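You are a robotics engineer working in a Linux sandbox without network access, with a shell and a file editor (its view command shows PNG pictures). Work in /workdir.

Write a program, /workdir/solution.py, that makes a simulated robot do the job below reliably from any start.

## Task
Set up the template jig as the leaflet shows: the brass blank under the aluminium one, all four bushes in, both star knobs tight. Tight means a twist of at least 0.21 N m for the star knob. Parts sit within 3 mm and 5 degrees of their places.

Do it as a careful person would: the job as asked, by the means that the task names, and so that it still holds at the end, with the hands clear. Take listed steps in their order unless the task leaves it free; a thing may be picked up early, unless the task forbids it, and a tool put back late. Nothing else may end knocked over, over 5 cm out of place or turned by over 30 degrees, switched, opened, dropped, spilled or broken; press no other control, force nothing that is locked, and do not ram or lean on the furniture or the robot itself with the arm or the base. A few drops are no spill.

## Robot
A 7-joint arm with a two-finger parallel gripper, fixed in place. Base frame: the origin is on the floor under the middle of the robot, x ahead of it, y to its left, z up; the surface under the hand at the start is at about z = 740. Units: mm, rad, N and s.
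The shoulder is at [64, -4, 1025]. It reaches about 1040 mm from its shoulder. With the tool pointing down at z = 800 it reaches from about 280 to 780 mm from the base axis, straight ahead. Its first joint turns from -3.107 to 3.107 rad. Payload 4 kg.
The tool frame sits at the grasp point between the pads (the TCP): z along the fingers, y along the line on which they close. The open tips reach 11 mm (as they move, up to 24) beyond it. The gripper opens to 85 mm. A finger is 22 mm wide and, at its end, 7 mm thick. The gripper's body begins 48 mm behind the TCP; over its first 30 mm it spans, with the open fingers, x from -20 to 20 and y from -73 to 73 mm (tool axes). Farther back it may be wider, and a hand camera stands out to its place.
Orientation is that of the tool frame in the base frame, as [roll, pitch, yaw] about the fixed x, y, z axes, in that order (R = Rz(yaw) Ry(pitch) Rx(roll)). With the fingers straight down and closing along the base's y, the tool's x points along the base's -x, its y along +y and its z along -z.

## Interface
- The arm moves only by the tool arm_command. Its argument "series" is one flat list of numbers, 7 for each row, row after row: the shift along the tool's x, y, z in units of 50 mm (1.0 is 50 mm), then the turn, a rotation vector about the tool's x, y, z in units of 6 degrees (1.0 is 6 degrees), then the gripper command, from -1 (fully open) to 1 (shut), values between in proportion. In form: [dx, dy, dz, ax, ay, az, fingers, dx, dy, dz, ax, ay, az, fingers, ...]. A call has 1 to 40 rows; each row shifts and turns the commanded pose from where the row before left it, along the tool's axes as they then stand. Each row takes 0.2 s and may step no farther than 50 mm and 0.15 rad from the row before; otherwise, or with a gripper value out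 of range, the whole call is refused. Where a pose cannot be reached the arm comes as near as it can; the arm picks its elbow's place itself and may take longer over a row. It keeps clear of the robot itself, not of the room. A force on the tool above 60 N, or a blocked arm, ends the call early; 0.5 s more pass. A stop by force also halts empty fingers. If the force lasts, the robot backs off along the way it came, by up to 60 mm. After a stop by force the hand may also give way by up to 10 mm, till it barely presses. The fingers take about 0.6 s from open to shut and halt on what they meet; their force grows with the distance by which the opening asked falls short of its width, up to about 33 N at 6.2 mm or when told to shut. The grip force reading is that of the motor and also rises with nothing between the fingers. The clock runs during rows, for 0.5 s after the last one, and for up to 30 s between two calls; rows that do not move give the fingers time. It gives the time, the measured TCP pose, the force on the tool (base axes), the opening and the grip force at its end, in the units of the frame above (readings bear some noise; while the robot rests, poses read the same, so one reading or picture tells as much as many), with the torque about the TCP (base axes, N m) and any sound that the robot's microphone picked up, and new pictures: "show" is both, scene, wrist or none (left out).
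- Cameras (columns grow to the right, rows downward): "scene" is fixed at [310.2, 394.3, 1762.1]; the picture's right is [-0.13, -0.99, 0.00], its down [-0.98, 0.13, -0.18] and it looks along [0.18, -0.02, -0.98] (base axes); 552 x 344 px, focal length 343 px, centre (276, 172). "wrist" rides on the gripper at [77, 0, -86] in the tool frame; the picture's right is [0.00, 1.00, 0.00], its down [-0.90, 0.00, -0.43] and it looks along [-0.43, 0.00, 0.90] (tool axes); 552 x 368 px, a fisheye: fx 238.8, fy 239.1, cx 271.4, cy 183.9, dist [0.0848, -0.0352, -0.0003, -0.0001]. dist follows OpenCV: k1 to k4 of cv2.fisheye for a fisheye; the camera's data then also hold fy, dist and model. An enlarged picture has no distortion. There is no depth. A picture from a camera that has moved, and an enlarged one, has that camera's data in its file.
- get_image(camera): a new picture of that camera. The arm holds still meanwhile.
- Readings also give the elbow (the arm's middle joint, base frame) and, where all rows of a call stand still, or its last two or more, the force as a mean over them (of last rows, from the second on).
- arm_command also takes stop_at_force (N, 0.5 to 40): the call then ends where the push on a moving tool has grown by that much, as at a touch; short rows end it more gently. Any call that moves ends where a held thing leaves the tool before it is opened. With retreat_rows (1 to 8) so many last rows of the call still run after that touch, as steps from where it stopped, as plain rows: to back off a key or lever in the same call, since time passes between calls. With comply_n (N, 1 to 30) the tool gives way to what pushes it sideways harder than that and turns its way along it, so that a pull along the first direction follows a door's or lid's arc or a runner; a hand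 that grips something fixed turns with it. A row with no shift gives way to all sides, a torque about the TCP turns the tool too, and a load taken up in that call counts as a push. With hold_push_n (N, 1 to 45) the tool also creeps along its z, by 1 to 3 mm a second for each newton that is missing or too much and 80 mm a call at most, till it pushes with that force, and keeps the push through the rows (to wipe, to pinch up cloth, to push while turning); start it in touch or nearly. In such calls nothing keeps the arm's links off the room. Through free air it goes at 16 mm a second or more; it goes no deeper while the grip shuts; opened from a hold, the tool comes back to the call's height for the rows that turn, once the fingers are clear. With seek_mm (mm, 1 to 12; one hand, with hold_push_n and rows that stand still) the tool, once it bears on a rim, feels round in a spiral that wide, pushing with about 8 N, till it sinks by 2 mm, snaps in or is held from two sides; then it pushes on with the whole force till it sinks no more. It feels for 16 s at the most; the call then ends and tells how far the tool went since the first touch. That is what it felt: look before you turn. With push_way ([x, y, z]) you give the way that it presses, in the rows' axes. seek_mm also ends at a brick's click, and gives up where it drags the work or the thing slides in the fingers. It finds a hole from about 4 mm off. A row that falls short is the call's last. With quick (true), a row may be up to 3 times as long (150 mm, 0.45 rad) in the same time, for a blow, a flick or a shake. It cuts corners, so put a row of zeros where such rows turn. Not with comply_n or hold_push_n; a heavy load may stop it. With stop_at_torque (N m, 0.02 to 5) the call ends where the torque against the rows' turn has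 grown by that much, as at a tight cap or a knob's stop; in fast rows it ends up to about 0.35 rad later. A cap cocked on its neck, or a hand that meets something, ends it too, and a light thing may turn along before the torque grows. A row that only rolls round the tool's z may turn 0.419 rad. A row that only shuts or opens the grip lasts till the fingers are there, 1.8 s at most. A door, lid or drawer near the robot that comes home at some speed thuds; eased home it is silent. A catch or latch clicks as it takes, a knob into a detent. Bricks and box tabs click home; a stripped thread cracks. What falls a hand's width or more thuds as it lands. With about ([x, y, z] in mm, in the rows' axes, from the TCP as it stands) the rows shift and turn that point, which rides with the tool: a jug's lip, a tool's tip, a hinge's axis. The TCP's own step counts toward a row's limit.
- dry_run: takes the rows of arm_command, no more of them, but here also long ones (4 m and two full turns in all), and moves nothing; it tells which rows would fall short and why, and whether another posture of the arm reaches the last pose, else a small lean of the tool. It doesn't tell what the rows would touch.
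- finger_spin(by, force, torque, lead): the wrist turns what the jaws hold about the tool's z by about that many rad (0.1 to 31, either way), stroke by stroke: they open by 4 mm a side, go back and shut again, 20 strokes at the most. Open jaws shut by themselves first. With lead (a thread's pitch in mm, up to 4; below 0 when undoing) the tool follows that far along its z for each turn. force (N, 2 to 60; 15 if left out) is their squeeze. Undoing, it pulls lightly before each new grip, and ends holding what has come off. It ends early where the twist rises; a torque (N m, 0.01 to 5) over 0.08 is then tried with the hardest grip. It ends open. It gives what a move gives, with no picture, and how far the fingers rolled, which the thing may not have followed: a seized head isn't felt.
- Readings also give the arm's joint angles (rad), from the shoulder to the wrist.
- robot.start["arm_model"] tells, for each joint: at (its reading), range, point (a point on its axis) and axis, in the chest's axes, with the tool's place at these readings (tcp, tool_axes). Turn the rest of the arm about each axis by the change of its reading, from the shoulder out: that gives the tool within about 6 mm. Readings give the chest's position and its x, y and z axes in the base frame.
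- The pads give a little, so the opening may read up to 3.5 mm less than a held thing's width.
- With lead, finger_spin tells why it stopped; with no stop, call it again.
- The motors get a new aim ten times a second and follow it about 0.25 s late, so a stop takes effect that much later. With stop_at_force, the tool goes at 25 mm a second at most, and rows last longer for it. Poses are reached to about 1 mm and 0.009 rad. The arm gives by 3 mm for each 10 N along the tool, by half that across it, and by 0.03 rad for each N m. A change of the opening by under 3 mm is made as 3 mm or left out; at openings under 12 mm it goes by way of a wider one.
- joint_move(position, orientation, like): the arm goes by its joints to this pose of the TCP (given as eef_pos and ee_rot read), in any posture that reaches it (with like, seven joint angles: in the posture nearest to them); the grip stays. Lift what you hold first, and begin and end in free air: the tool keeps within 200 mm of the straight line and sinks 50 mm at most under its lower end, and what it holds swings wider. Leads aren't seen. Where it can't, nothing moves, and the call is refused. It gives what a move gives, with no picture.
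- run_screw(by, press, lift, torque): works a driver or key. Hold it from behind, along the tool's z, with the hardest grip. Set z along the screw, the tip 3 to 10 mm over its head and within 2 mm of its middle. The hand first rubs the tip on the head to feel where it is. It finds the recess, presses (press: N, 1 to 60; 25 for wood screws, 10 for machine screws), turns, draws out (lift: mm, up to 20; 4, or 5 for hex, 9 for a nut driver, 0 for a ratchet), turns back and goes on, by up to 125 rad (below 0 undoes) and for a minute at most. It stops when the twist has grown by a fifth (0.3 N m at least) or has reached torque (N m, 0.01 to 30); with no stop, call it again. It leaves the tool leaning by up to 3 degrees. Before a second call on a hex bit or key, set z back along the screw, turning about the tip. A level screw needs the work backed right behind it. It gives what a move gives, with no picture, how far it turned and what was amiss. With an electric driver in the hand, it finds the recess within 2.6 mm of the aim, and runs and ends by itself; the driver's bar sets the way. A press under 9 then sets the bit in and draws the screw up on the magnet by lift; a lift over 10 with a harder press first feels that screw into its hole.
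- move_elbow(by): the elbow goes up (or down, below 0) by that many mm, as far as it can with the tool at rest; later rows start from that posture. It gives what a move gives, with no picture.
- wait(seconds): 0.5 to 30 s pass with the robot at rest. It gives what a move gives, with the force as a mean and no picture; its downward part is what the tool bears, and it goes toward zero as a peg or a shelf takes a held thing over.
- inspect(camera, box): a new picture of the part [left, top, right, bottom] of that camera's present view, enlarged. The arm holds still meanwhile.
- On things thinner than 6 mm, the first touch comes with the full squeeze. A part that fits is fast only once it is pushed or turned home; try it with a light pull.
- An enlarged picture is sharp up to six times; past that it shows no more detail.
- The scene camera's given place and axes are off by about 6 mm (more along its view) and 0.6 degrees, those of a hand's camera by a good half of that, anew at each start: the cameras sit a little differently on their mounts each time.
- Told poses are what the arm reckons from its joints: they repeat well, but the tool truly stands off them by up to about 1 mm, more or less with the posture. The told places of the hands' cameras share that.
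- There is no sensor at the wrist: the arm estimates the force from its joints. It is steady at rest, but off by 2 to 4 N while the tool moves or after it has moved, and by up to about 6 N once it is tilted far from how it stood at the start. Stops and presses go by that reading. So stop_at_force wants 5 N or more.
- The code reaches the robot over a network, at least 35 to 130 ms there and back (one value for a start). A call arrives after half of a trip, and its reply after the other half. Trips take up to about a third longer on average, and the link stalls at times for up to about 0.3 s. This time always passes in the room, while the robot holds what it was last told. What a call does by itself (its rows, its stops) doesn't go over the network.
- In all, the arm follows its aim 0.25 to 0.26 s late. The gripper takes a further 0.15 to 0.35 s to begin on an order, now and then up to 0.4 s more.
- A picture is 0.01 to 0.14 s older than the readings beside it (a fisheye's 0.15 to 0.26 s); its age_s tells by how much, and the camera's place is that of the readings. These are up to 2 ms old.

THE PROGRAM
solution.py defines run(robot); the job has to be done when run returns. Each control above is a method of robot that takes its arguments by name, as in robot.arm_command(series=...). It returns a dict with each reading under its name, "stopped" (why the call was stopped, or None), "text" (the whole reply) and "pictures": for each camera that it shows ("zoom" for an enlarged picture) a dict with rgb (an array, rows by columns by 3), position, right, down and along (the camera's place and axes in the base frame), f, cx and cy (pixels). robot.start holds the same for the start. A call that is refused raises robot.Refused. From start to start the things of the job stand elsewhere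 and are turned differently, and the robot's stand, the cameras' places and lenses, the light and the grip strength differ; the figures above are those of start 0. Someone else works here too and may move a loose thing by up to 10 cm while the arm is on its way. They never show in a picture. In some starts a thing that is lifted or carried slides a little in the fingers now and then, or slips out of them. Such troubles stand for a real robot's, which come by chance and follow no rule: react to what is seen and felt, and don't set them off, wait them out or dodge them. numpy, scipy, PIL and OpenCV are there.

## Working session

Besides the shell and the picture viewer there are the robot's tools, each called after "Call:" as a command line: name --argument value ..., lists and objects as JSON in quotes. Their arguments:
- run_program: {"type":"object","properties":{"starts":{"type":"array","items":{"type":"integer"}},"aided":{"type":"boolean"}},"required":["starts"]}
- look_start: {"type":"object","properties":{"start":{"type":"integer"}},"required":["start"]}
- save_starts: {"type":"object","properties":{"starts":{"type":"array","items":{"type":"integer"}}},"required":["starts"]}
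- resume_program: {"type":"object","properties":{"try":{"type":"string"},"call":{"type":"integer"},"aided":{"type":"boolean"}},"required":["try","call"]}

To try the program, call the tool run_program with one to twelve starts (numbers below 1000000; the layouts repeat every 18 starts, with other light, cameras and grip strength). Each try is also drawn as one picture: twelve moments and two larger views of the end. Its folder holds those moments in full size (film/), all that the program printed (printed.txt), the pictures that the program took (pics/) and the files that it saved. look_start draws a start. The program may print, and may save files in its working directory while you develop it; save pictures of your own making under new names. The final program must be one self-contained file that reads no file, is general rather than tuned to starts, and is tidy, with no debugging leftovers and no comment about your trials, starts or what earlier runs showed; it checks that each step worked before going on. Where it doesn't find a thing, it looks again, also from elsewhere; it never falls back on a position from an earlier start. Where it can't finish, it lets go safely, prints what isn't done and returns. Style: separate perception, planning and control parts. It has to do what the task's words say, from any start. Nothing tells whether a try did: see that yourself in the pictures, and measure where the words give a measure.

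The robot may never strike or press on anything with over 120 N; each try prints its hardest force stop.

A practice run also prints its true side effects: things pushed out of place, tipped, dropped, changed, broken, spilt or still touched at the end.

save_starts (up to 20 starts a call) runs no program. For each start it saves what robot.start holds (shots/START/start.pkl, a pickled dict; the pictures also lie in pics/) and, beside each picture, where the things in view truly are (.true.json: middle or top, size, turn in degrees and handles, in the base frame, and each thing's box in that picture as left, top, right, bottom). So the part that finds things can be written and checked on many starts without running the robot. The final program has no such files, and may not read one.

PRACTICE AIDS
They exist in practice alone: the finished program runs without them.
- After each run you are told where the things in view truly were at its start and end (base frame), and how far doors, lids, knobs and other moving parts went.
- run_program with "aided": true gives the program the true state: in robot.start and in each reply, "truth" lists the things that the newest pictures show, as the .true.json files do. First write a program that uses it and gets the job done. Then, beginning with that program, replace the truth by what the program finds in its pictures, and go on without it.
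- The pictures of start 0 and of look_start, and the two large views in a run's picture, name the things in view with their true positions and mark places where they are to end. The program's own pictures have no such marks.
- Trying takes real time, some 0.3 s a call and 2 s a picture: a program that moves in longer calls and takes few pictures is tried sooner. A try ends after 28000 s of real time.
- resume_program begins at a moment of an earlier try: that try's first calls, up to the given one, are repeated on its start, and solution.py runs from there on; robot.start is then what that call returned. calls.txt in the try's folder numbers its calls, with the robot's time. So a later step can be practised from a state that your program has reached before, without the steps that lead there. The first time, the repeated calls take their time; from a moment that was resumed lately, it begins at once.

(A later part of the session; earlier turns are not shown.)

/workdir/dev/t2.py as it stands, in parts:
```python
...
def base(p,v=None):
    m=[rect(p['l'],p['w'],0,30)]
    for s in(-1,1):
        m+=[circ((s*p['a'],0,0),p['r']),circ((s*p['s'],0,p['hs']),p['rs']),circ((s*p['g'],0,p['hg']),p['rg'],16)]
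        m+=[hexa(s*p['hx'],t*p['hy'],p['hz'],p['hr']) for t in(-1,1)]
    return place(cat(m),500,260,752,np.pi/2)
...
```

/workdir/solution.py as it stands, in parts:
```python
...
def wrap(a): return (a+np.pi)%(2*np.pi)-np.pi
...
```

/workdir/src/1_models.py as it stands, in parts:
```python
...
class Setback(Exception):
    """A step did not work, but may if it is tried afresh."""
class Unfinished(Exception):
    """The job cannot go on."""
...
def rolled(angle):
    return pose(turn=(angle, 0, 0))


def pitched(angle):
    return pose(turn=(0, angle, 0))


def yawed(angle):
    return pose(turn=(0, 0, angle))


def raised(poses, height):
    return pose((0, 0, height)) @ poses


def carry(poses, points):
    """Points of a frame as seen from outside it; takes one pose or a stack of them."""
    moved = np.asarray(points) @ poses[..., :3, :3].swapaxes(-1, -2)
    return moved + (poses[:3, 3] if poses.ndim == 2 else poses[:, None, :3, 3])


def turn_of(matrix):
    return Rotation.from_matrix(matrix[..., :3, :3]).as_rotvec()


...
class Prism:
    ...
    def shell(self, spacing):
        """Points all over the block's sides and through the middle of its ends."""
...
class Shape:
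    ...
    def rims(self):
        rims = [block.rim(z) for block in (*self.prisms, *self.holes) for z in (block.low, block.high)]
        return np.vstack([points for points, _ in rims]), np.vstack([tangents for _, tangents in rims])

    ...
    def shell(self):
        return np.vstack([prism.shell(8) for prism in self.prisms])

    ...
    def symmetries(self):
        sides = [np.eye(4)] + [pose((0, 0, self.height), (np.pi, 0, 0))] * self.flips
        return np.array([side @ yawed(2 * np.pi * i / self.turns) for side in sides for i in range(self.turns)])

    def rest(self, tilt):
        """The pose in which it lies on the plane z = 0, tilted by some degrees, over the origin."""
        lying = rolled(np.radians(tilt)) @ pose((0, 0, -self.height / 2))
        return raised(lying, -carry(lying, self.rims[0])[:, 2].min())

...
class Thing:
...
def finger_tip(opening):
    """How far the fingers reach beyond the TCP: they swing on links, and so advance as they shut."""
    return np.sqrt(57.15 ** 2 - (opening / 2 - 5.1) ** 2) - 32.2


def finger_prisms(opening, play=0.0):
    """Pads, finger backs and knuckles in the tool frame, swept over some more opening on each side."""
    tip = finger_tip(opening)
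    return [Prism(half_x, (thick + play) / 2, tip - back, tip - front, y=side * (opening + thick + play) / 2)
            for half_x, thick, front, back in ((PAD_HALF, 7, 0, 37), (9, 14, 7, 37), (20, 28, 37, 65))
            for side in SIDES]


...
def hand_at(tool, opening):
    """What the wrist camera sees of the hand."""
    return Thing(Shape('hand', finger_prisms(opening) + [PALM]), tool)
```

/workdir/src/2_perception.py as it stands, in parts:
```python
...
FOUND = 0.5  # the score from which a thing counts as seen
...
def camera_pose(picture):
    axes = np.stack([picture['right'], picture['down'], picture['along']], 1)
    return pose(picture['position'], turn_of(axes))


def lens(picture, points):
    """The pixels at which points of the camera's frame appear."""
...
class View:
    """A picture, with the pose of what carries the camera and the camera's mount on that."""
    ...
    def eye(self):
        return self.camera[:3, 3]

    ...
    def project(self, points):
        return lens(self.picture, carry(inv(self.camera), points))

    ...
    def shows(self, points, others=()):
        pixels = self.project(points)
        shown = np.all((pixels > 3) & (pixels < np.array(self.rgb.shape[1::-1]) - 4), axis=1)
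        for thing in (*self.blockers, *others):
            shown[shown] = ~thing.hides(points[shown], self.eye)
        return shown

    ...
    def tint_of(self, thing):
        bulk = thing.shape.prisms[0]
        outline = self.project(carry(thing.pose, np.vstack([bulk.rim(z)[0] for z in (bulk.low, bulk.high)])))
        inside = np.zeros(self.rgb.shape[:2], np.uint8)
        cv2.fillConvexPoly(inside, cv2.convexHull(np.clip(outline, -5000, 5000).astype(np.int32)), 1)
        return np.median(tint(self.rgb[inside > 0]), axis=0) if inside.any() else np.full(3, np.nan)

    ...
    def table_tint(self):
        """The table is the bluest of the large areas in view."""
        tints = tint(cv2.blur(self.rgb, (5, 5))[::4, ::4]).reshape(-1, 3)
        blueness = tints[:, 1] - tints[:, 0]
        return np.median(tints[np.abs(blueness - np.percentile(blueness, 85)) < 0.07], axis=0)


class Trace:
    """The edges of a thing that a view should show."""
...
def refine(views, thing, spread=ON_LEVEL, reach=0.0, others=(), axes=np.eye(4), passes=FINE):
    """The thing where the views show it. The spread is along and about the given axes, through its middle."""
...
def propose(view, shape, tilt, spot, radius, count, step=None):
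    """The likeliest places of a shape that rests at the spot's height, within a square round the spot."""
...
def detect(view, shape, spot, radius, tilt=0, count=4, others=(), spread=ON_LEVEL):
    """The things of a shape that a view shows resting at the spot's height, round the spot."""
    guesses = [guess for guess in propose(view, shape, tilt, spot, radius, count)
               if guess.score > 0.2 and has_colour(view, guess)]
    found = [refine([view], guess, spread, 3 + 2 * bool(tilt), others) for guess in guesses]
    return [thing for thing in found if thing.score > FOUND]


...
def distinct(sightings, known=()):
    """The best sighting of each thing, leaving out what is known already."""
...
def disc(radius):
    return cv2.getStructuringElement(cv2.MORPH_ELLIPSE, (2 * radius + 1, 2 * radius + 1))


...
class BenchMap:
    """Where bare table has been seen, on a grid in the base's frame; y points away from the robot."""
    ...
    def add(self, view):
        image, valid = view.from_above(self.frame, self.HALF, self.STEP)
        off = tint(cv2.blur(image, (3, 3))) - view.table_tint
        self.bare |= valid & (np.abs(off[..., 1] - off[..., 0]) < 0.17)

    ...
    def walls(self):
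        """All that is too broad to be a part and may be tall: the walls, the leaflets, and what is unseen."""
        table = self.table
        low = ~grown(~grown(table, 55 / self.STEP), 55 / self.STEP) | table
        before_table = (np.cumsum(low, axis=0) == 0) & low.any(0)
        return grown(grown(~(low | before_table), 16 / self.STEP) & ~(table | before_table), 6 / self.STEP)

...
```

```bash
cd /workdir/src; sed -i 's/off\[..., 0\]) < 0.17/off[..., 0]) < 0.095/; s/85)) < 0.07\]/85)) < 0.05]/' 2_perception.py
cat > 3_planning.py <<'E'


# ======================================================================================== planning

SHOULDER = np.array([60.0, 0.0, 1025.0])
UPPER_ARM, FOREARM, WRIST_TO_TCP = 420.8, 314.4, 309.5
FINGER_PLAY = (6.0, 3.0)  # the gaps that may be left between each pad and a part, the roomier first
SIGHT = np.array([-np.sin(0.14), 0, np.cos(0.14)])  # in the tool frame: the middle of the camera's free field


def downward(heading, pitch=0.0):
    """Fingers down, with the camera's side toward the heading; a pitch swings the fingers that way."""
    return yawed(heading) @ rolled(np.pi) @ pitched(pitch)


def bearing(points):
    return np.arctan2(points[..., 1] - SHOULDER[1], points[..., 0] - SHOULDER[0])


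def lean_of(tools):
    return np.arccos(np.clip(-tools[..., 2, 2], -1, 1))


def strain(tools):
    """How awkward each tool pose is for the arm with its elbow up; infinite where it is out of reach."""
    along = tools[:, :3, 2]
    wrist = tools[:, :3, 3] - WRIST_TO_TCP * along
    span, outward = norm(wrist - SHOULDER, axis=1), bearing(wrist)
    bent = np.arccos(np.clip((span ** 2 + FOREARM ** 2 - UPPER_ARM ** 2) / (2 * span * FOREARM), -1, 1))
    slope = np.arcsin((wrist[:, 2] - SHOULDER[2]) / span) - bent
    forearm = np.stack([np.cos(slope) * np.cos(outward), np.cos(slope) * np.sin(outward), np.sin(slope)], 1)
    hinge = np.cross(forearm, along)
    bend = np.arctan2(norm(hinge, axis=1), (forearm * along).sum(1))
    hinge /= np.maximum(norm(hinge, axis=1, keepdims=True), 1e-9)
    twist = np.arccos(np.clip(hinge[:, 1] * np.cos(outward) - hinge[:, 0] * np.sin(outward), -1, 1))
    roll = np.arccos(np.clip(-(hinge * tools[:, :3, 1]).sum(1), -1, 1))
    radius = norm((wrist - SHOULDER)[:, :2], axis=1)
    cost = (lean_of(tools) / 0.6) ** 2 + 0.05 * roll
    for value, easy, limit in ((span, 690, 722), (span, 330, 285), (radius, 240, 170), (bend, 1.6, 1.9),
                               (bend, 0.55, 0.3), (twist, 0.9, 1.7), (roll, 1.7, 2.6), (lean_of(tools), 1.0, 1.25)):
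        used = np.maximum((value - easy) / (limit - easy), 0)
        cost = cost + np.where(used > 1, np.inf, 2 * used ** 2)
    return cost


@lru_cache(maxsize=None)
def hand_points(opening, play):
    """Points all over the hand in the tool frame, closest together at the fingers."""
    fingers = finger_prisms(opening, play)
    tip = finger_tip(opening)
    points = np.vstack([prism.shell(5) for prism in fingers[:4]] + [prism.shell(14) for prism in fingers[4:]]
                       + [PALM.shell(20)] + [prism.shell(30) for prism in WRIST])
    return points[(points[:, 2] > tip - 13) | (np.abs(points[:, 0]) > 8.9) | (points[:, 2] < tip - 37)]


class Terrain:
    """How high things stand over the bench, as a map with 1 mm cells."""
    MARGINS = (1, 3, 6)
    WALL = 1e4

    def __init__(self, ground, things):
        self.ground, self.inward = ground, inv(ground.frame)
        heights = np.zeros(ground.walls.shape, np.float32)
        blocks = [(carry(self.inward @ thing.pose, np.vstack([prism.rim(z)[0] for z in (prism.low, prism.high)])))
                  for thing in things for prism in thing.shape.prisms]
        for block in sorted(blocks, key=lambda block: block[:, 2].max()):
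            outline = cv2.convexHull(np.rint((block[:, :2] + BenchMap.HALF) * 16).astype(np.int32))
            cv2.fillConvexPoly(heights, outline, float(block[:, 2].max()), shift=4)
        self.heights = heights
        self.layers = [cv2.dilate(heights, disc(margin)) for margin in self.MARGINS]
        self.layers[1] = np.maximum(self.layers[1], ground.clutter)
        self.layers[2] = np.maximum(self.layers[2], ground.clutter)
        for layer in self.layers:
            layer[ground.walls] = self.WALL

    def rises(self, tools, points):
        """For each margin and tool pose: how far the points would have to rise to be clear."""
        local = carry(self.inward @ tools, points)
        cells = np.clip(np.rint(local[..., :2]).astype(int) + BenchMap.HALF, 0, 2 * BenchMap.HALF)
        return np.array([(layer[cells[..., 1], cells[..., 0]] - local[..., 2]).max(1) for layer in self.layers])

    def costs(self, tools, points, leeway=0.0):
        """The cost of each tool pose, and by how much of the leeway it must stop short to stay clear."""
        costs, short = strain(tools), np.zeros(len(tools))
        reachable = np.flatnonzero(np.isfinite(costs))
        if len(reachable):
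            tight, *roomy = np.maximum(self.rises(tools[reachable], points) + 0.8, 0)
            crowding = sum(weight * np.minimum(rise - tight, 4) for weight, rise in zip((0.8, 0.3), roomy))
            lifted = strain(raised(tools[reachable], 60))
            costs[reachable] += np.where((tight > leeway) | np.isinf(lifted), np.inf, 0.15 * tight + crowding)
            short[reachable] = tight
        return costs, short

    def free_spots(self, near, count=3):
        """Roomy, well reached points on the bare table, some way apart."""
        taken = (self.heights > 0) | (self.ground.clutter > 0) | self.ground.walls | ~self.ground.table
        room = cv2.distanceTransform((~taken).astype(np.uint8), cv2.DIST_L2, 5)[::8, ::8]
        cells = np.argwhere(room > 30)
        spots = carry(self.ground.frame, np.c_[cells[:, ::-1] * 8 - BenchMap.HALF, np.zeros(len(cells))])
        costs = (0.15 * norm(spots - near, axis=1) + 0.6 * np.abs(norm((spots - SHOULDER)[:, :2], axis=1) - 520)
                 - 3 * np.minimum(room[tuple(cells.T)], 70))
        chosen = []
        while len(chosen) < count and np.isfinite(costs).any():
            chosen.append(spots[costs.argmin()])
            costs[norm(spots - chosen[-1], axis=1) < 70] = np.inf
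        return chosen


class Ground:
    """A BenchMap in 1 mm cells, with whatever low things the surveyed parts do not account for."""

    def __init__(self, bench, parts):
        def fine(mask):
            return np.kron(mask, np.ones((BenchMap.STEP,) * 2, bool))[:2 * BenchMap.HALF + 1, :2 * BenchMap.HALF + 1]

        self.frame, self.walls = bench.frame, fine(bench.walls)
        table = fine(bench.table).astype(np.uint8)
        for part in parts:
            outline = carry(inv(self.frame) @ part.pose, part.shape.rims[0])[:, :2] + BenchMap.HALF
            hull = cv2.convexHull(outline.astype(np.int32))
            if part.shape.radius < 40:
                cv2.fillConvexPoly(table, hull, 1)
                cv2.polylines(table, [hull], True, 1, int(part.shape.height) + 8)
        self.table = table > 0
        self.clutter = np.float32(BATTEN_HEIGHT) * ~self.table


@dataclass(frozen=True, eq=False)
class Grasp:
    tool: np.ndarray  # in the part's frame
    width: float
    play: float
    cost: float


@lru_cache(maxsize=None)
def grasps(shape):
    """The ways to hold a shape, the best first. The more of a grip's faces lies well inside the pads, the better."""
    found = []
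    leans = np.radians(np.arange(-168, 181, 12) if shape.tilts else np.arange(-48, 49, 12))
    for grip in shape.grips:
        face = np.array(list(product(np.arange(-grip.half_length, grip.half_length + 1), [0],
                                     np.linspace(grip.low - grip.high, grip.high - grip.low, 11) / 2)))
        asides = (0, 3, -3, 6, -6, 9, -9) if grip.half_length < 20 else (0, 7, -7, 14, -14, 21, -21)
        holds = []
        for lean, aside, depth in product(leans, asides, (2, 3.5, 5, 6.5, 8.5, 11)):
            tool = downward(0, lean) @ pose((aside, 0, depth - finger_tip(grip.width)))
            x, _, z = carry(inv(tool), face).T
            inside = np.clip(np.minimum(PAD_HALF - np.abs(x), finger_tip(grip.width) - z) / 4, 0, 1)
            holds.append((tool, inside.sum(), (aside / 15) ** 2))
        fullest = max(cover for _, cover, _ in holds)
        middle = pose((0, 0, (grip.low + grip.high) / 2), (0, 0, grip.heading))
        found += [Grasp(middle @ tool, grip.width, play, grip.cost + 4 * (1 - cover / fullest) + off + 1.5 * snug)
                  for tool, cover, off in holds if cover > 0.2 * fullest
                  for snug, play in enumerate(FINGER_PLAY) if grip.width + 2 * play < FULL_OPENING]
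    return sorted(found, key=lambda grasp: grasp.cost)


@dataclass
class Transfer:
    """One pick and place: the part's pose, up to symmetry, before and after, and the grasp that joins them."""
    start: np.ndarray
    goal: np.ndarray
    grasp: Grasp
    cost: float
    short: float        # how far over the goal the fingers may have to let go
    seat: Seat = None   # none where the part is only set down to be gripped anew

    @property
    def pick(self):
        return self.start @ self.grasp.tool


def best_transfer(terrain, part, goals, leeway, shunned, limit=np.inf):
    """The cheapest way to take a part to one of some poses, shunning picks like those that have failed."""
    starts = part.pose @ part.shape.symmetries
    turning = 0.1 * np.arccos(np.clip(starts[:, :3, 0] @ goals[:, :3, 0].T, -1, 1))
    best = None
    for grasp in grasps(part.shape):
        if grasp.cost >= limit:
            break
        picks, places = starts @ grasp.tool, goals @ grasp.tool
        if grasp.cost + strain(picks).min() + strain(places).min() >= limit:
            continue
        picking = terrain.costs(picks, hand_points(grasp.width, grasp.play))[0]
        for failed in shunned:
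            picking += 3 * ((norm(picks[:, :3, 3] - failed[:3, 3], axis=1) < 12)
                            & (np.abs(picks[:, :3, 1] @ failed[:3, 1]) > 0.9))
        if grasp.cost + picking.min() >= limit:
            continue
        placing, short = terrain.costs(places, hand_points(grasp.width, FINGER_PLAY[1]), leeway)
        totals = grasp.cost + picking[:, None] + placing + turning
        start, goal = np.unravel_index(totals.argmin(), totals.shape)
        if totals[start, goal] < limit:
            limit = totals[start, goal]
            best = Transfer(starts[start], goals[goal], grasp, limit, short[goal])
    return best


def set_down_poses(terrain, part, tilt):
    rests = [part.shape.rest(tilt) @ symmetry for symmetry in part.shape.symmetries[::part.shape.turns]]
    if tilt:
        rests = [part.shape.rest(tilt) @ yawed(turn) for turn in (0, np.pi / 2) if part.shape.turns == ROUND or not turn]
    return np.array([pose(spot) @ yawed(heading) @ rest for spot in terrain.free_spots(part.middle)
                     for heading in np.arange(12) * np.pi / 6 for rest in rests])


def plan_transfer(terrain, part, seat, goal, shunned, eased):
    """Takes a part to its seat if that goes well; else to a free spot, from where it will go better.

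    A part that is toppled is stood up there, one that is upside down is first laid on its side, and
    one that has been set down before (eased) is not set down again merely for comfort.
    """
    shape = part.shape
    direct = best_transfer(terrain, part, goal @ shape.symmetries, shape.drop, shunned, 40)
    if direct:
        direct.seat = seat
        if eased or direct.cost < 8:
            return direct
    tilts = [] if shape is PIN else [0]
    if not direct and (part.tilt > 2 or not tilts):
        tilts += shape.tilts[:1]
    for tilt in tilts:
        aside = best_transfer(terrain, part, set_down_poses(terrain, part, tilt), 1.5, shunned,
                              direct.cost - 5 if direct else 40)
        if aside:
            return aside
    return direct


def viewpoint(terrain, target, distance, heading=None):
    """A tool pose from which the wrist camera looks at a point, as steeply as is easy."""
    turns = [bearing(target) + turn for turn in np.radians(np.arange(-135, 136, 22.5))]
    tools = np.array([aimed(target, distance, downward(turn, pitch))
                      for turn in turns for pitch in np.arange(-0.45, 1.1, 0.2)])
    costs = terrain.costs(tools, hand_points(FULL_OPENING, 0))[0] + (np.arccos(-tools[:, 2, :3] @ SIGHT) / 0.3) ** 2
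    costs[terrain.rises(tools, hand_points(FULL_OPENING, 0))[-1] > -25] = np.inf
    if heading is not None:
        costs += 6 * (1 - tools[:, :2, 0] @ [np.cos(heading), np.sin(heading)])
    return tools[costs.argmin()] if np.isfinite(costs).any() else None


def aimed(target, distance, turn):
    """The tool, turned as given, with the camera at a distance from the target and the target in its free field."""
    return pose(target) @ turn @ pose(-distance * SIGHT - WRIST[1].centre * [1, 1, 0] + [0, 0, 86])


def blend(start, end):
    """Poses in easy steps from one to the other, turning the way that keeps the wrist within its range."""
    def split(tool):
        axis = np.cross(-UP, tool[:3, 2])
        lean = axis * lean_of(tool) / max(norm(axis), 1e-9)
        level = pose(turn=-lean) @ tool
        outward = bearing(tool[:3, 3] - WRIST_TO_TCP * tool[:3, 2])
        return np.r_[tool[:3, 3], lean, outward + wrap(np.arctan2(level[1, 0], level[0, 0]) - outward)]

    first, last = split(start), split(end)
    change = last - first
    rows = max(norm(change[:3]) / 35, norm(change[3:6]) / 0.08 + abs(change[6]) / 0.14, 1)
    return [pose(at[:3], at[3:6]) @ downward(at[6]) for at in np.linspace(first, last, int(np.ceil(rows)) + 1)[1:]]


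def route(terrain, start, end, points):
    """Poses that lead up from the start, across over all that stands on the bench, and down to the end."""
    def through(*stops):
        path = np.array([start] + [step for pair in zip((start, *stops), (*stops, end)) for step in blend(*pair)])
        dense = np.concatenate([path[:-1] + share * (path[1:] - path[:-1]) for share in (0, 1 / 3, 2 / 3)] + [path[-1:]])
        lowest = carry(dense, points)[..., 2].min(1) - terrain.ground.frame[2, 3]
        rises = np.maximum(terrain.rises(dense, points)[-1], KNOB.height - lowest)
        open_air = rises < Terrain.WALL / 2
        path[:, 2, 3] = np.maximum(path[:, 2, 3], (dense[:, 2, 3] + rises + 12)[open_air].max(initial=0))
        return np.count_nonzero(~open_air), path

    hub = terrain.ground.frame[:3, 3] * [1, 1, 0] + UP * max(start[2, 3], end[2, 3])
    over_hub = [pose(hub, turn_of(tool)) for tool in (start, end)]
    _, path = min(through(), through(over_hub[0]), through(over_hub[1]), through(*over_hub), key=lambda way: way[0])
    climb = blend(start, path[0]) + [path[0]] if path[0][2, 3] > start[2, 3] + 1 else []
    sink = [path[-1]] + blend(path[-1], end) if path[-1][2, 3] > end[2, 3] + 1 else []
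    return climb + list(path[1:]) + sink
E
cat > 4_control.py <<'E'


# ========================================================================================= control

TOUCH = 7.0         # N, at which a guarded move stops
KNOB_TORQUE = 0.45  # N m; about twice what counts as tight
THREAD_LEAD = 1.25
TABLE_LEVEL = 740.0
ATTEMPTS = 10


class Arm:
    """The robot's controls, in terms of poses."""

    def __init__(self, robot):
        self.robot, self.reading, self.fingers = robot, robot.start, -1.0
        self.lens = robot.start['pictures']['wrist']
        self.mount = inv(self.pose) @ camera_pose(self.lens)

    @property
    def pose(self):
        return pose(self.reading['eef_pos'], Rotation.from_euler('xyz', self.reading['ee_rot']).as_rotvec())

    @property
    def opening(self):
        return self.reading['opening']

    def follow(self, poses, still=0, **options):
        """Runs a row to each pose, then some that stand still. Tells why the arm stopped early, if it did."""
        poses = list(poses)
        while poses or still:
            batch, poses = poses[:36], poses[36:]
            steps = [inv(before) @ after for before, after in zip([self.pose] + batch, batch)]
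            rows = [[*step[:3, 3] / 50, *np.degrees(turn_of(step)) / 6, self.fingers] for step in steps]
            if not poses:
                rows, still = rows + [[0] * 6 + [self.fingers]] * still, 0
            self.reading = self.robot.arm_command(series=np.ravel(rows).tolist(), **options)
            if self.reading['stopped']:
                return self.reading['stopped']
        return None

    def settle(self, goal, within=0.3):
        """Corrects the pose until the TCP is where it should be: the joints stick a little."""
        for _ in range(6):
            error = inv(self.pose) @ goal
            if norm(error[:3, 3]) < within and norm(turn_of(error)) < 0.005 + within / 100:
                return
            if self.follow(blend(self.pose, goal), still=2):
                return

    def lower(self, depth, pace=4.0, **options):
        """Goes straight down, or up for a depth below nought, and stops at a touch."""
        start, count = self.pose, max(1, int(np.ceil(abs(depth) / pace)))
        steps = [raised(start, -depth * (i + 1) / count) for i in range(count)]
        return self.follow(steps, still=1, **{'stop_at_force': TOUCH, **options})

    def aim_fingers(self, opening):
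        """Sets the opening that the next move takes on its way."""
        self.fingers = float(np.clip(1 - 2 * opening / FULL_OPENING, -1, 1))

    def grip(self, opening):
        self.aim_fingers(opening)
        self.follow([], still=1)

    def unwind(self, goal):
        """Goes to a pose in free air, and into the plain posture with the elbow up."""
        outward = bearing(goal[:3, 3])
        plain = [outward, 0.5, 0, 1.5, 0, 1.1, wrap(outward - np.arctan2(goal[1, 0], goal[0, 0]))]
        self.reading = self.robot.joint_move(position=goal[:3, 3].tolist(), like=[float(angle) for angle in plain],
                                             orientation=Rotation.from_matrix(goal[:3, :3]).as_euler('xyz').tolist())

    def view(self, picture):
        return View(picture, self.pose, self.mount, [hand_at(self.pose, self.opening)])

    def look(self):
        return self.view(self.robot.get_image(camera='wrist')['pictures']['wrist'])

    def zoom(self, points, margin=0.0):
        """An enlarged picture of some points and so many mm round them."""
        seen = carry(inv(self.pose @ self.mount), points)
        pixels, size = lens(self.lens, seen), np.array(self.lens['rgb'].shape[1::-1])
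        half = np.ptp(pixels, axis=0).max() / 2 + margin * self.lens['f'] / norm(seen, axis=1).mean()
        half = np.clip(half, 32, size.min() / 2)
        middle = np.clip((pixels.min(0) + pixels.max(0)) / 2, half, size - half)
        box = [int(edge) for edge in (*(middle - half), *(middle + half))]
        return self.view(self.robot.inspect(camera='wrist', box=box)['pictures']['zoom'])

    def scene(self):
        picture = self.robot.get_image(camera='scene')['pictures']['scene']
        return View(picture, camera_pose(picture), np.eye(4))


class Job:
    """What is known of the bench, and the steps of the job."""

    def __init__(self, robot):
        self.arm = Arm(robot)
        self.base = self.bench = self.ground = self.holder = self.held = None
        self.loose, self.fixtures, self.seated, self.tight, self.shunned = [], [], {}, set(), []

    # ---------------------------------------------------------------------------- getting about

    def things(self, without=None):
        return [thing for thing in (self.base, *self.fixtures, *self.seated.values(), *self.loose)
                if thing is not without]

    def terrain(self, without=None):
        return Terrain(self.ground, self.things(without))

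    def travel(self, goal):
        points = hand_points(round(self.arm.opening), 0)
        if self.held:
            points = np.vstack([points, carry(self.held.pose, self.held.shape.shell)])
        stopped = self.arm.follow(route(self.terrain(), self.arm.pose, goal, points), still=2)
        self.check_hold()
        if stopped or norm((self.arm.pose - goal)[:3, 3]) > 15:
            raise Setback(f'a move fell short ({stopped})')

    def check_hold(self):
        if self.held and self.arm.opening < self.held_width - 6:
            self.lost = carry(self.arm.pose, self.held.middle)
            shape, self.held = self.held.shape, None
            raise Setback(f'the {shape.name} slipped out of the fingers')

    # ------------------------------------------------------------------------ looking at the bench

    def find_base(self):
        arm = self.arm
        outward = bearing(arm.pose[:3, 3])
        for swing in (None, 0.0, 0.6, -0.6):
            if swing is not None:  # draw the arm out of the scene camera's way
                arm.unwind(pose(SHOULDER + carry(yawed(outward + swing), [300, 0, 50])) @ downward(outward + swing))
            view = arm.scene()
            guess = propose(view, BASE, 0, np.r_[SHOULDER[:2], TABLE_LEVEL], 800, 1, step=3.0)[0]
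            if guess.score < 0.45:
                continue
            if guess.pose[:3, 1] @ (guess.middle - SHOULDER) < 0:
                guess.pose = guess.pose @ yawed(np.pi)
            above = aimed(guess.middle, 390, guess.pose @ pose(-guess.pose[:3, 3] * 0) @ np.eye(4))
            above = aimed(guess.middle, 390, pose(turn=turn_of(guess.pose)) @ downward(np.pi / 2, 0.0))
            arm.follow(blend(arm.pose, pose(above[:3, 3], turn_of(arm.pose))))
            arm.unwind(above)
            arm.follow([], still=2)
            view = arm.look()
            guess = propose(view, BASE, 0, guess.pose[:3, 3], 60, 1)[0]
            self.base = refine([view], guess, [6, 6, 6, 0.002, 0.002, 0.05], 4, passes=(3, 2, 1))
            if guess.score > 0.55:
                if self.base.pose[:3, 1] @ (self.base.middle - SHOULDER) < 0:
                    self.base.pose = self.base.pose @ yawed(np.pi)
                return view
        raise Unfinished('the base is nowhere to be seen')

    def calibrate(self):
        """Looks at the base from all sides, to learn how the camera sits on the hand, and where the walls are."""
        arm = self.arm
        wide, close = [self.find_base()], []
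        level = pose(turn=turn_of(self.base.pose))
        for heading, pitch, distance, along in ((0.5, 0.6, 390, 0), (0.5, 0.2, 260, 0), (0, 0.05, 200, 40),
                                                (0, 0.65, 230, 0), (0.5, 0.7, 200, 0), (1, 0.05, 200, -40),
                                                (1, 0.55, 230, 0)):
            target = carry(self.base.pose, [along, 0, 16])
            if arm.follow(blend(arm.pose, aimed(target, distance, level @ downward(heading * np.pi, pitch))), still=3):
                raise Unfinished('the arm cannot move freely over the base')
            if distance > 300:
                wide.append(arm.look())
            else:
                close.append(arm.zoom(carry(self.base.pose, BASE.rims[0]), 10))
        arm.mount, self.base = calibrate(close, self.base)
        if self.base.score < FOUND:
            raise Unfinished('the views of the base do not agree')
        self.bench = BenchMap(self.base.pose)
        for view in wide:
            view.mount = arm.mount
            self.bench.add(view)
        self.ground = Ground(self.bench, [])

    def overlook(self, spot, distance, radius):
        """An enlarged picture of the table round a spot, or None where the arm cannot look there."""
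        tool = viewpoint(self.terrain(), spot, distance)
        if tool is None:
            return None
        self.arm.aim_fingers(FULL_OPENING)
        self.travel(tool)
        return self.arm.zoom(spot[None], radius)

    def standing(self, view, spot, radius, shapes):
        """The things of some shapes that a view shows standing as they are laid out."""
        found = []
        for shape in shapes:
            if shape is not PIN:
                lift = BATTEN_HEIGHT if shape.radius > 60 else 0
                found += detect(view, shape, spot + UP * lift, radius)
        return found

    def survey(self):
        sightings = []
        for x, y in ((-240, -110), (0, -110), (240, -110), (240, 150), (0, 150), (-240, 150)):
            spot = carry(self.base.pose, [x, y, 0])
            view = self.overlook(spot, 340, 180)
            if view:
                self.bench.add(view)
                sightings += self.standing(view, spot, 190, [HOLDER, *dict.fromkeys(seat.shape for seat in SEATS)])
        for thing in distinct(sightings, [self.base]):
            (self.fixtures if thing.shape is HOLDER else self.loose).append(thing)
        for holder in self.fixtures[:1]:
            self.loose += [Thing(PIN, holder.pose @ pose((side * SOCKET_X, 0, 4)), holder.score) for side in SIDES]
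        self.ground = Ground(self.bench, self.loose)


def run(robot):
    job = Job(robot)
    job.calibrate()
    job.survey()
E
cat > ../dev/wrap.py <<'E'


# ---------------------------------------------------------------- dev wrapper (not in the final file)
import pickle as _pk, time as _time, traceback as _tb
np.set_printoptions(precision=2, suppress=True, linewidth=200)
_run = run
class _Rec:
    def __init__(s, robot):
        s.r = robot; s.start = robot.start; s.Refused = robot.Refused; s.log = [('start', {}, dict(robot.start))]
    def __getattr__(s, name):
        f = getattr(s.r, name)
        def call(**kw):
            try: out = f(**kw)
            except s.r.Refused as e:
                s.log.append((name, kw, {'refused': str(e)})); raise
            s.log.append((name, kw, dict(out))); return out
        return call
def run(robot):
    global REC
    REC = rec = _Rec(robot); t0 = _time.time(); c0 = _time.process_time()
    try: _run(rec)
    except Exception: print(_tb.format_exc()[-900:])
    finally:
        _pk.dump(rec.log, open('log.pkl', 'wb'))
        print('calls', len(rec.log), 'real', round(_time.time() - t0), 'cpu', round(_time.process_time() - c0))
E
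cat > ../dev/build.sh <<'E'
#!/bin/bash
cd /workdir; cat src/[1-4]_*.py > src/all.py
if [ "$1" = final ]; then cp src/all.py solution.py; else cat src/all.py dev/wrap.py $1 > solution.py; fi
python3 -c "import ast;ast.parse(open('/workdir/solution.py').read())"; wc -l solution.py
E
chmod +x ../dev/build.sh; ../dev/build.sh
```

```text
1219 solution.py
```

Call:
run_program --starts '[0]'

```text
start 0: the program ran to its end; ended at 80 s after 31 calls; force stops 0; side effects: none; picture: runs/015_start0/film.png
truly, at the start (base frame, mm): locating pin middle [541.0, 522.0, 766.0], turned -90.0 degrees; locating pin middle [541.0, 478.0, 766.0], turned -90.0 degrees; brown backing board middle [658.0, 190.0, 755.0], turned -90.0 degrees; brass blank middle [486.0, 5.0, 753.0], turned -90.0 degrees; long aluminium blank middle [658.0, 5.0, 753.0], turned -90.0 degrees; red drill template middle [572.0, 5.0, 756.0], turned -90.0 degrees; large drill bush middle [587.0, 370.0, 749.0], turned 58.0 degrees; small drill bush middle [576.0, 164.0, 749.0], turned -75.0 degrees; small drill bush middle [381.0, 234.0, 749.0], turned -55.0 degrees; large drill bush middle [463.0, 453.0, 749.0], turned -131.0 degrees; blue heel spacer middle [513.0, 561.0, 750.0], turned -80.0 degrees; strap clamp middle [305.0, 448.0, 745.0], turned 88.0 degrees; blue heel spacer middle [418.0, 529.0, 750.0], turned 122.0 degrees; strap clamp middle [641.0, 273.0, 745.0], turned 98.0 degrees; star knob middle [646.0, 403.0, 754.0], turned -127.0 degrees; star knob middle [334.0, 301.0, 754.0], turned -38.0 degrees
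truly, at the end (base frame, mm): locating pin middle [541.0, 522.0, 766.0], turned -90.0 degrees; locating pin middle [541.0, 478.0, 766.0], turned -90.0 degrees; brown backing board middle [658.0, 190.0, 755.0], turned -90.0 degrees; brass blank middle [486.0, 5.0, 753.0], turned -90.0 degrees; long aluminium blank middle [658.0, 5.0, 753.0], turned -90.0 degrees; red drill template middle [572.0, 5.0, 756.0], turned -90.0 degrees; large drill bush middle [587.0, 370.0, 749.0], turned 58.0 degrees; large drill bush middle [463.0, 453.0, 749.0], turned -131.0 degrees; blue heel spacer middle [513.0, 561.0, 750.0], turned -80.0 degrees; strap clamp middle [305.0, 448.0, 745.0], turned 88.0 degrees; blue heel spacer middle [418.0, 529.0, 750.0], turned 122.0 degrees; strap clamp middle [641.0, 273.0, 745.0], turned 98.0 degrees; star knob middle [646.0, 403.0, 754.0], turned -127.0 degrees; star knob middle [334.0, 301.0, 754.0], turned -38.0 degrees; template jig leaflet middle [860.0, 296.0, 873.0], turned -90.0 degrees
calls 32 real 84 cpu 26
```

```bash
cd /workdir; cat > dev/rp.py <<'E'
"""offline replay helpers"""
import sys,pickle,time,json,glob
SRC=''.join(open(f).read() for f in sorted(glob.glob('/workdir/src/[1-4]_*.py')))
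open('/tmp/all.py','w').write(SRC); exec(compile(SRC,'/tmp/all.py','exec'))
np.set_printoptions(precision=2,suppress=True,linewidth=200)
class End(BaseException): pass
class Fake:
    class Refused(Exception): pass
    def __init__(s,d):
        s.log=pickle.load(open(f'/workdir/runs/{d}/log.pkl','rb')); s.start=s.log[0][2]; s.i=0
    def __getattr__(s,name):
        def call(**kw):
            s.i+=1
            if s.i>=len(s.log): raise End('log ended')
            n,k,out=s.log[s.i]
            if n!=name: raise End(f'diverged at {s.i}: {name} vs {n}')
            if 'refused' in out: raise s.Refused(out['refused'])
            return out
        return call
NAMES={'locating pin':PIN,'brown backing board':BOARD,'brass blank':BRASS_BLANK,'long aluminium blank':ALUMINIUM_BLANK,'red drill template':TEMPLATE,'large drill bush':LARGE_BUSH,'small drill bush':SMALL_BUSH,'blue heel spacer':SPACER,'strap clamp':CLAMP,'star knob':KNOB}
def truth(n):
    T={}
    for f in glob.glob(f'/workdir/shots/{n%18}/pics/*.true.json'):
        for t in json.load(open(f))['things']:
            if t['name'] in NAMES: T[(t['name'],*t['centre'])]=Thing(NAMES[t['name']],pose((*t['centre'][:2],t['foot_top_z'][0]),(0,0,np.radians(t['yaw']))))
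    return list(T.values())
def overlay(view,things,sc=1,others=()):
    im=cv2.resize(view.rgb[...,::-1],None,fx=sc,fy=sc)
    for t in things:
        tr=Trace(view,t,others)
        for u in tr.pixels(inv(view.camera)@t.pose): cv2.circle(im,tuple(np.clip(((u+.5)*sc-.5)*16,-1e6,1e6).astype(int)),10,(0,255,0),-1,cv2.LINE_AA,4)
    return im
def tile(ims,n,out='/workdir/dev/a.png',size=None):
    if size: ims=[cv2.resize(i,(size,size*i.shape[0]//i.shape[1]),interpolation=cv2.INTER_AREA) for i in ims]
    H=max(i.shape[0] for i in ims);W=max(i.shape[1] for i in ims)
    ims=[np.pad(i,((0,H-i.shape[0]),(0,W-i.shape[1]),(0,0))) for i in ims]
    while len(ims)%n: ims.append(np.zeros_like(ims[0]))
    cv2.imwrite(out,np.vstack([np.hstack(ims[i*n:i*n+n]) for i in range(len(ims)//n)]))
VIEWS=[]
_v=Arm.view
def _view(s,p): VIEWS.append(_v(s,p)); return VIEWS[-1]
Arm.view=_view
def mapimg(job):
    g=job.ground; T=job.terrain(); im=np.zeros(g.walls.shape+(3,),np.uint8)
    im[g.table]=(150,100,60); im[g.walls]=(60,60,160); im[T.heights>0]=(255,255,255); return im[::-1].copy()
E
cat > dev/tp2.py <<'E'
exec(open('/workdir/dev/rp.py').read())
d=sys.argv[1]; n=int(d.split('start')[1])
job=Job(Fake(d)); m0=job.arm.mount; job.calibrate()
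e=inv(m0)@job.arm.mount; print('mount',e[:3,3],turn_of(e)*1000,'base',job.base.pose[:3,3],np.degrees(turn_of(job.base.pose)),job.base.score)
job.survey(); T=truth(n)
for t in job.loose+job.fixtures:
    u=min((u for u in T if u.shape is t.shape),key=lambda u:norm(u.middle-t.middle),default=t)
    print(t.shape.name,round(t.score,2),t.middle,t.middle-u.middle)
for v in VIEWS: v.mount=job.arm.mount
tile([overlay(v,job.things()) for v in VIEWS[:2]+VIEWS[-6:]]+[cv2.resize(mapimg(job),(552,552))],3)
E
python3 dev/tp2.py 015_start0
```

```text
mount [-0.16 -2.96 -0.01] [-5.62  1.84 -1.14] base [500.95 260.14 739.41] [ -0.    -0.   -90.01] 0.6644004318792364
aluminium blank 0.93 [658.02   5.01 753.25] [ 0.02  0.01 -0.25]
brass blank 0.87 [486.12   5.43 752.73] [ 0.12  0.43 -0.77]
drill template 0.87 [572.03   5.49 755.37] [ 0.03  0.49 -0.63]
backing board 0.85 [657.96 189.95 754.54] [-0.04 -0.05 -0.46]
heel spacer 0.81 [513.15 562.37 749.18] [ 0.15  1.37 -0.82]
strap clamp 0.74 [304.32 447.9  744.48] [-0.68 -0.1  -0.52]
large bush 0.73 [586.62 369.86 748.39] [-0.38 -0.14 -0.61]
small bush 0.7 [576.56 164.21 748.2 ] [ 0.56  0.21 -0.8 ]
heel spacer 0.7 [417.98 529.78 749.07] [-0.02  0.78 -0.93]
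large bush 0.67 [463.55 452.54 748.36] [ 0.55 -0.46 -0.64]
small bush 0.67 [300.96 261.36 748.34] [-80.04  27.36  -0.66]
small bush 0.66 [ 570.22 -127.43  748.69] [  -5.78 -291.43   -0.31]
star knob 0.57 [333.47 301.12 753.88] [-0.53  0.12 -0.62]
strap clamp 0.57 [640.95 273.48 744.36] [-0.05  0.48 -0.64]
star knob 0.54 [645.98 403.67 753.8 ] [-0.02  0.67 -0.7 ]
```

View /workdir/dev/a.png

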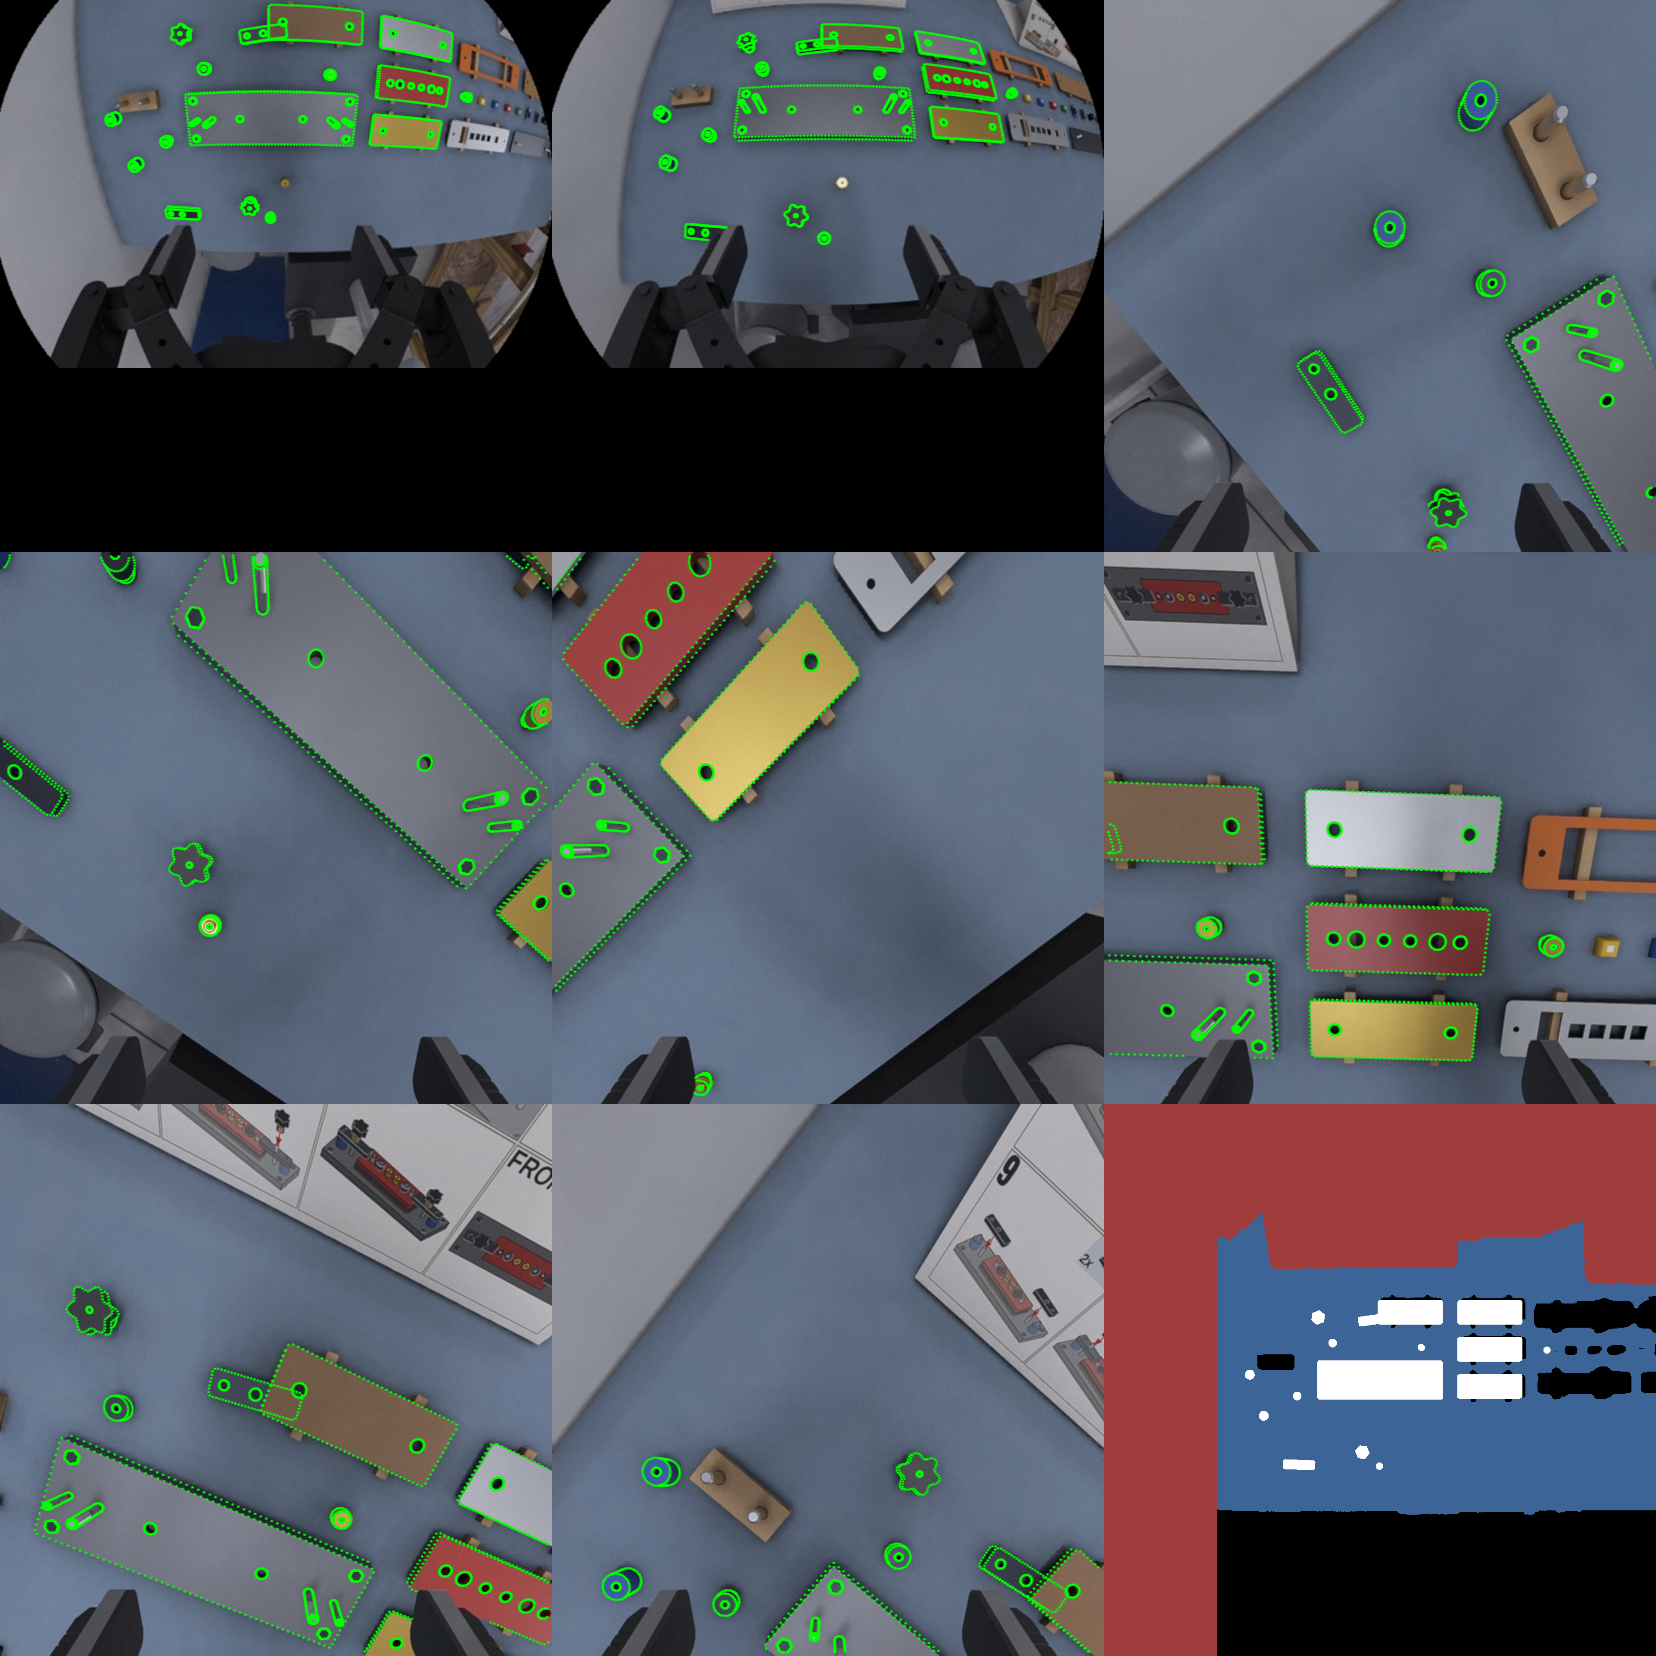

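```bash
cd /workdir; cat > dev/tp3.py <<'E'
exec(open('/workdir/dev/rp.py').read())
from scipy.optimize import minimize
job=Job(Fake('015_start0')); job.calibrate(); job.survey()
for v in VIEWS: v.mount=job.arm.mount
def crop(v,p,h=45,sc=4,things=()):
    u=v.project(np.array(p,float)).astype(int); im=overlay(v,things,sc); im=np.pad(im,((h*sc,)*2,(h*sc,)*2,(0,0)))
    return im[u[1]*sc:(u[1]+2*h)*sc,u[0]*sc:(u[0]+2*h)*sc]
vs=[v for v in VIEWS[2:] if v.shows(np.array([[541,500,755.]]))[0]]
print(len(vs))
H=Thing(HOLDER,pose((541,500,739.6),(0,0,np.pi/2)))
print([v.tint_of(H)-v.table_tint for v in vs],[round(refine([v],H,ON_LEVEL,3).score,2) for v in vs],[round(propose(v,HOLDER,0,H.pose[:3,3],60,1)[0].score,2) for v in vs])
ns=[v for v in VIEWS[2:] if v.shows(np.array([[569,-130,750.]]))[0]]
tile([crop(v,[541,500,760],75,3,[H]) for v in vs[:3]]+[crop(v,[569,-130,748],25,9) for v in ns[:2]]+[crop(VIEWS[-3],[576,164,750],25,9)],3)
E
python3 dev/tp3.py
```

```text
2
[array([ 0.29, -0.38,  0.01]), array([ 0.29, -0.36, -0.08])] [0.49, 0.54] [0.76, 0.79]
```

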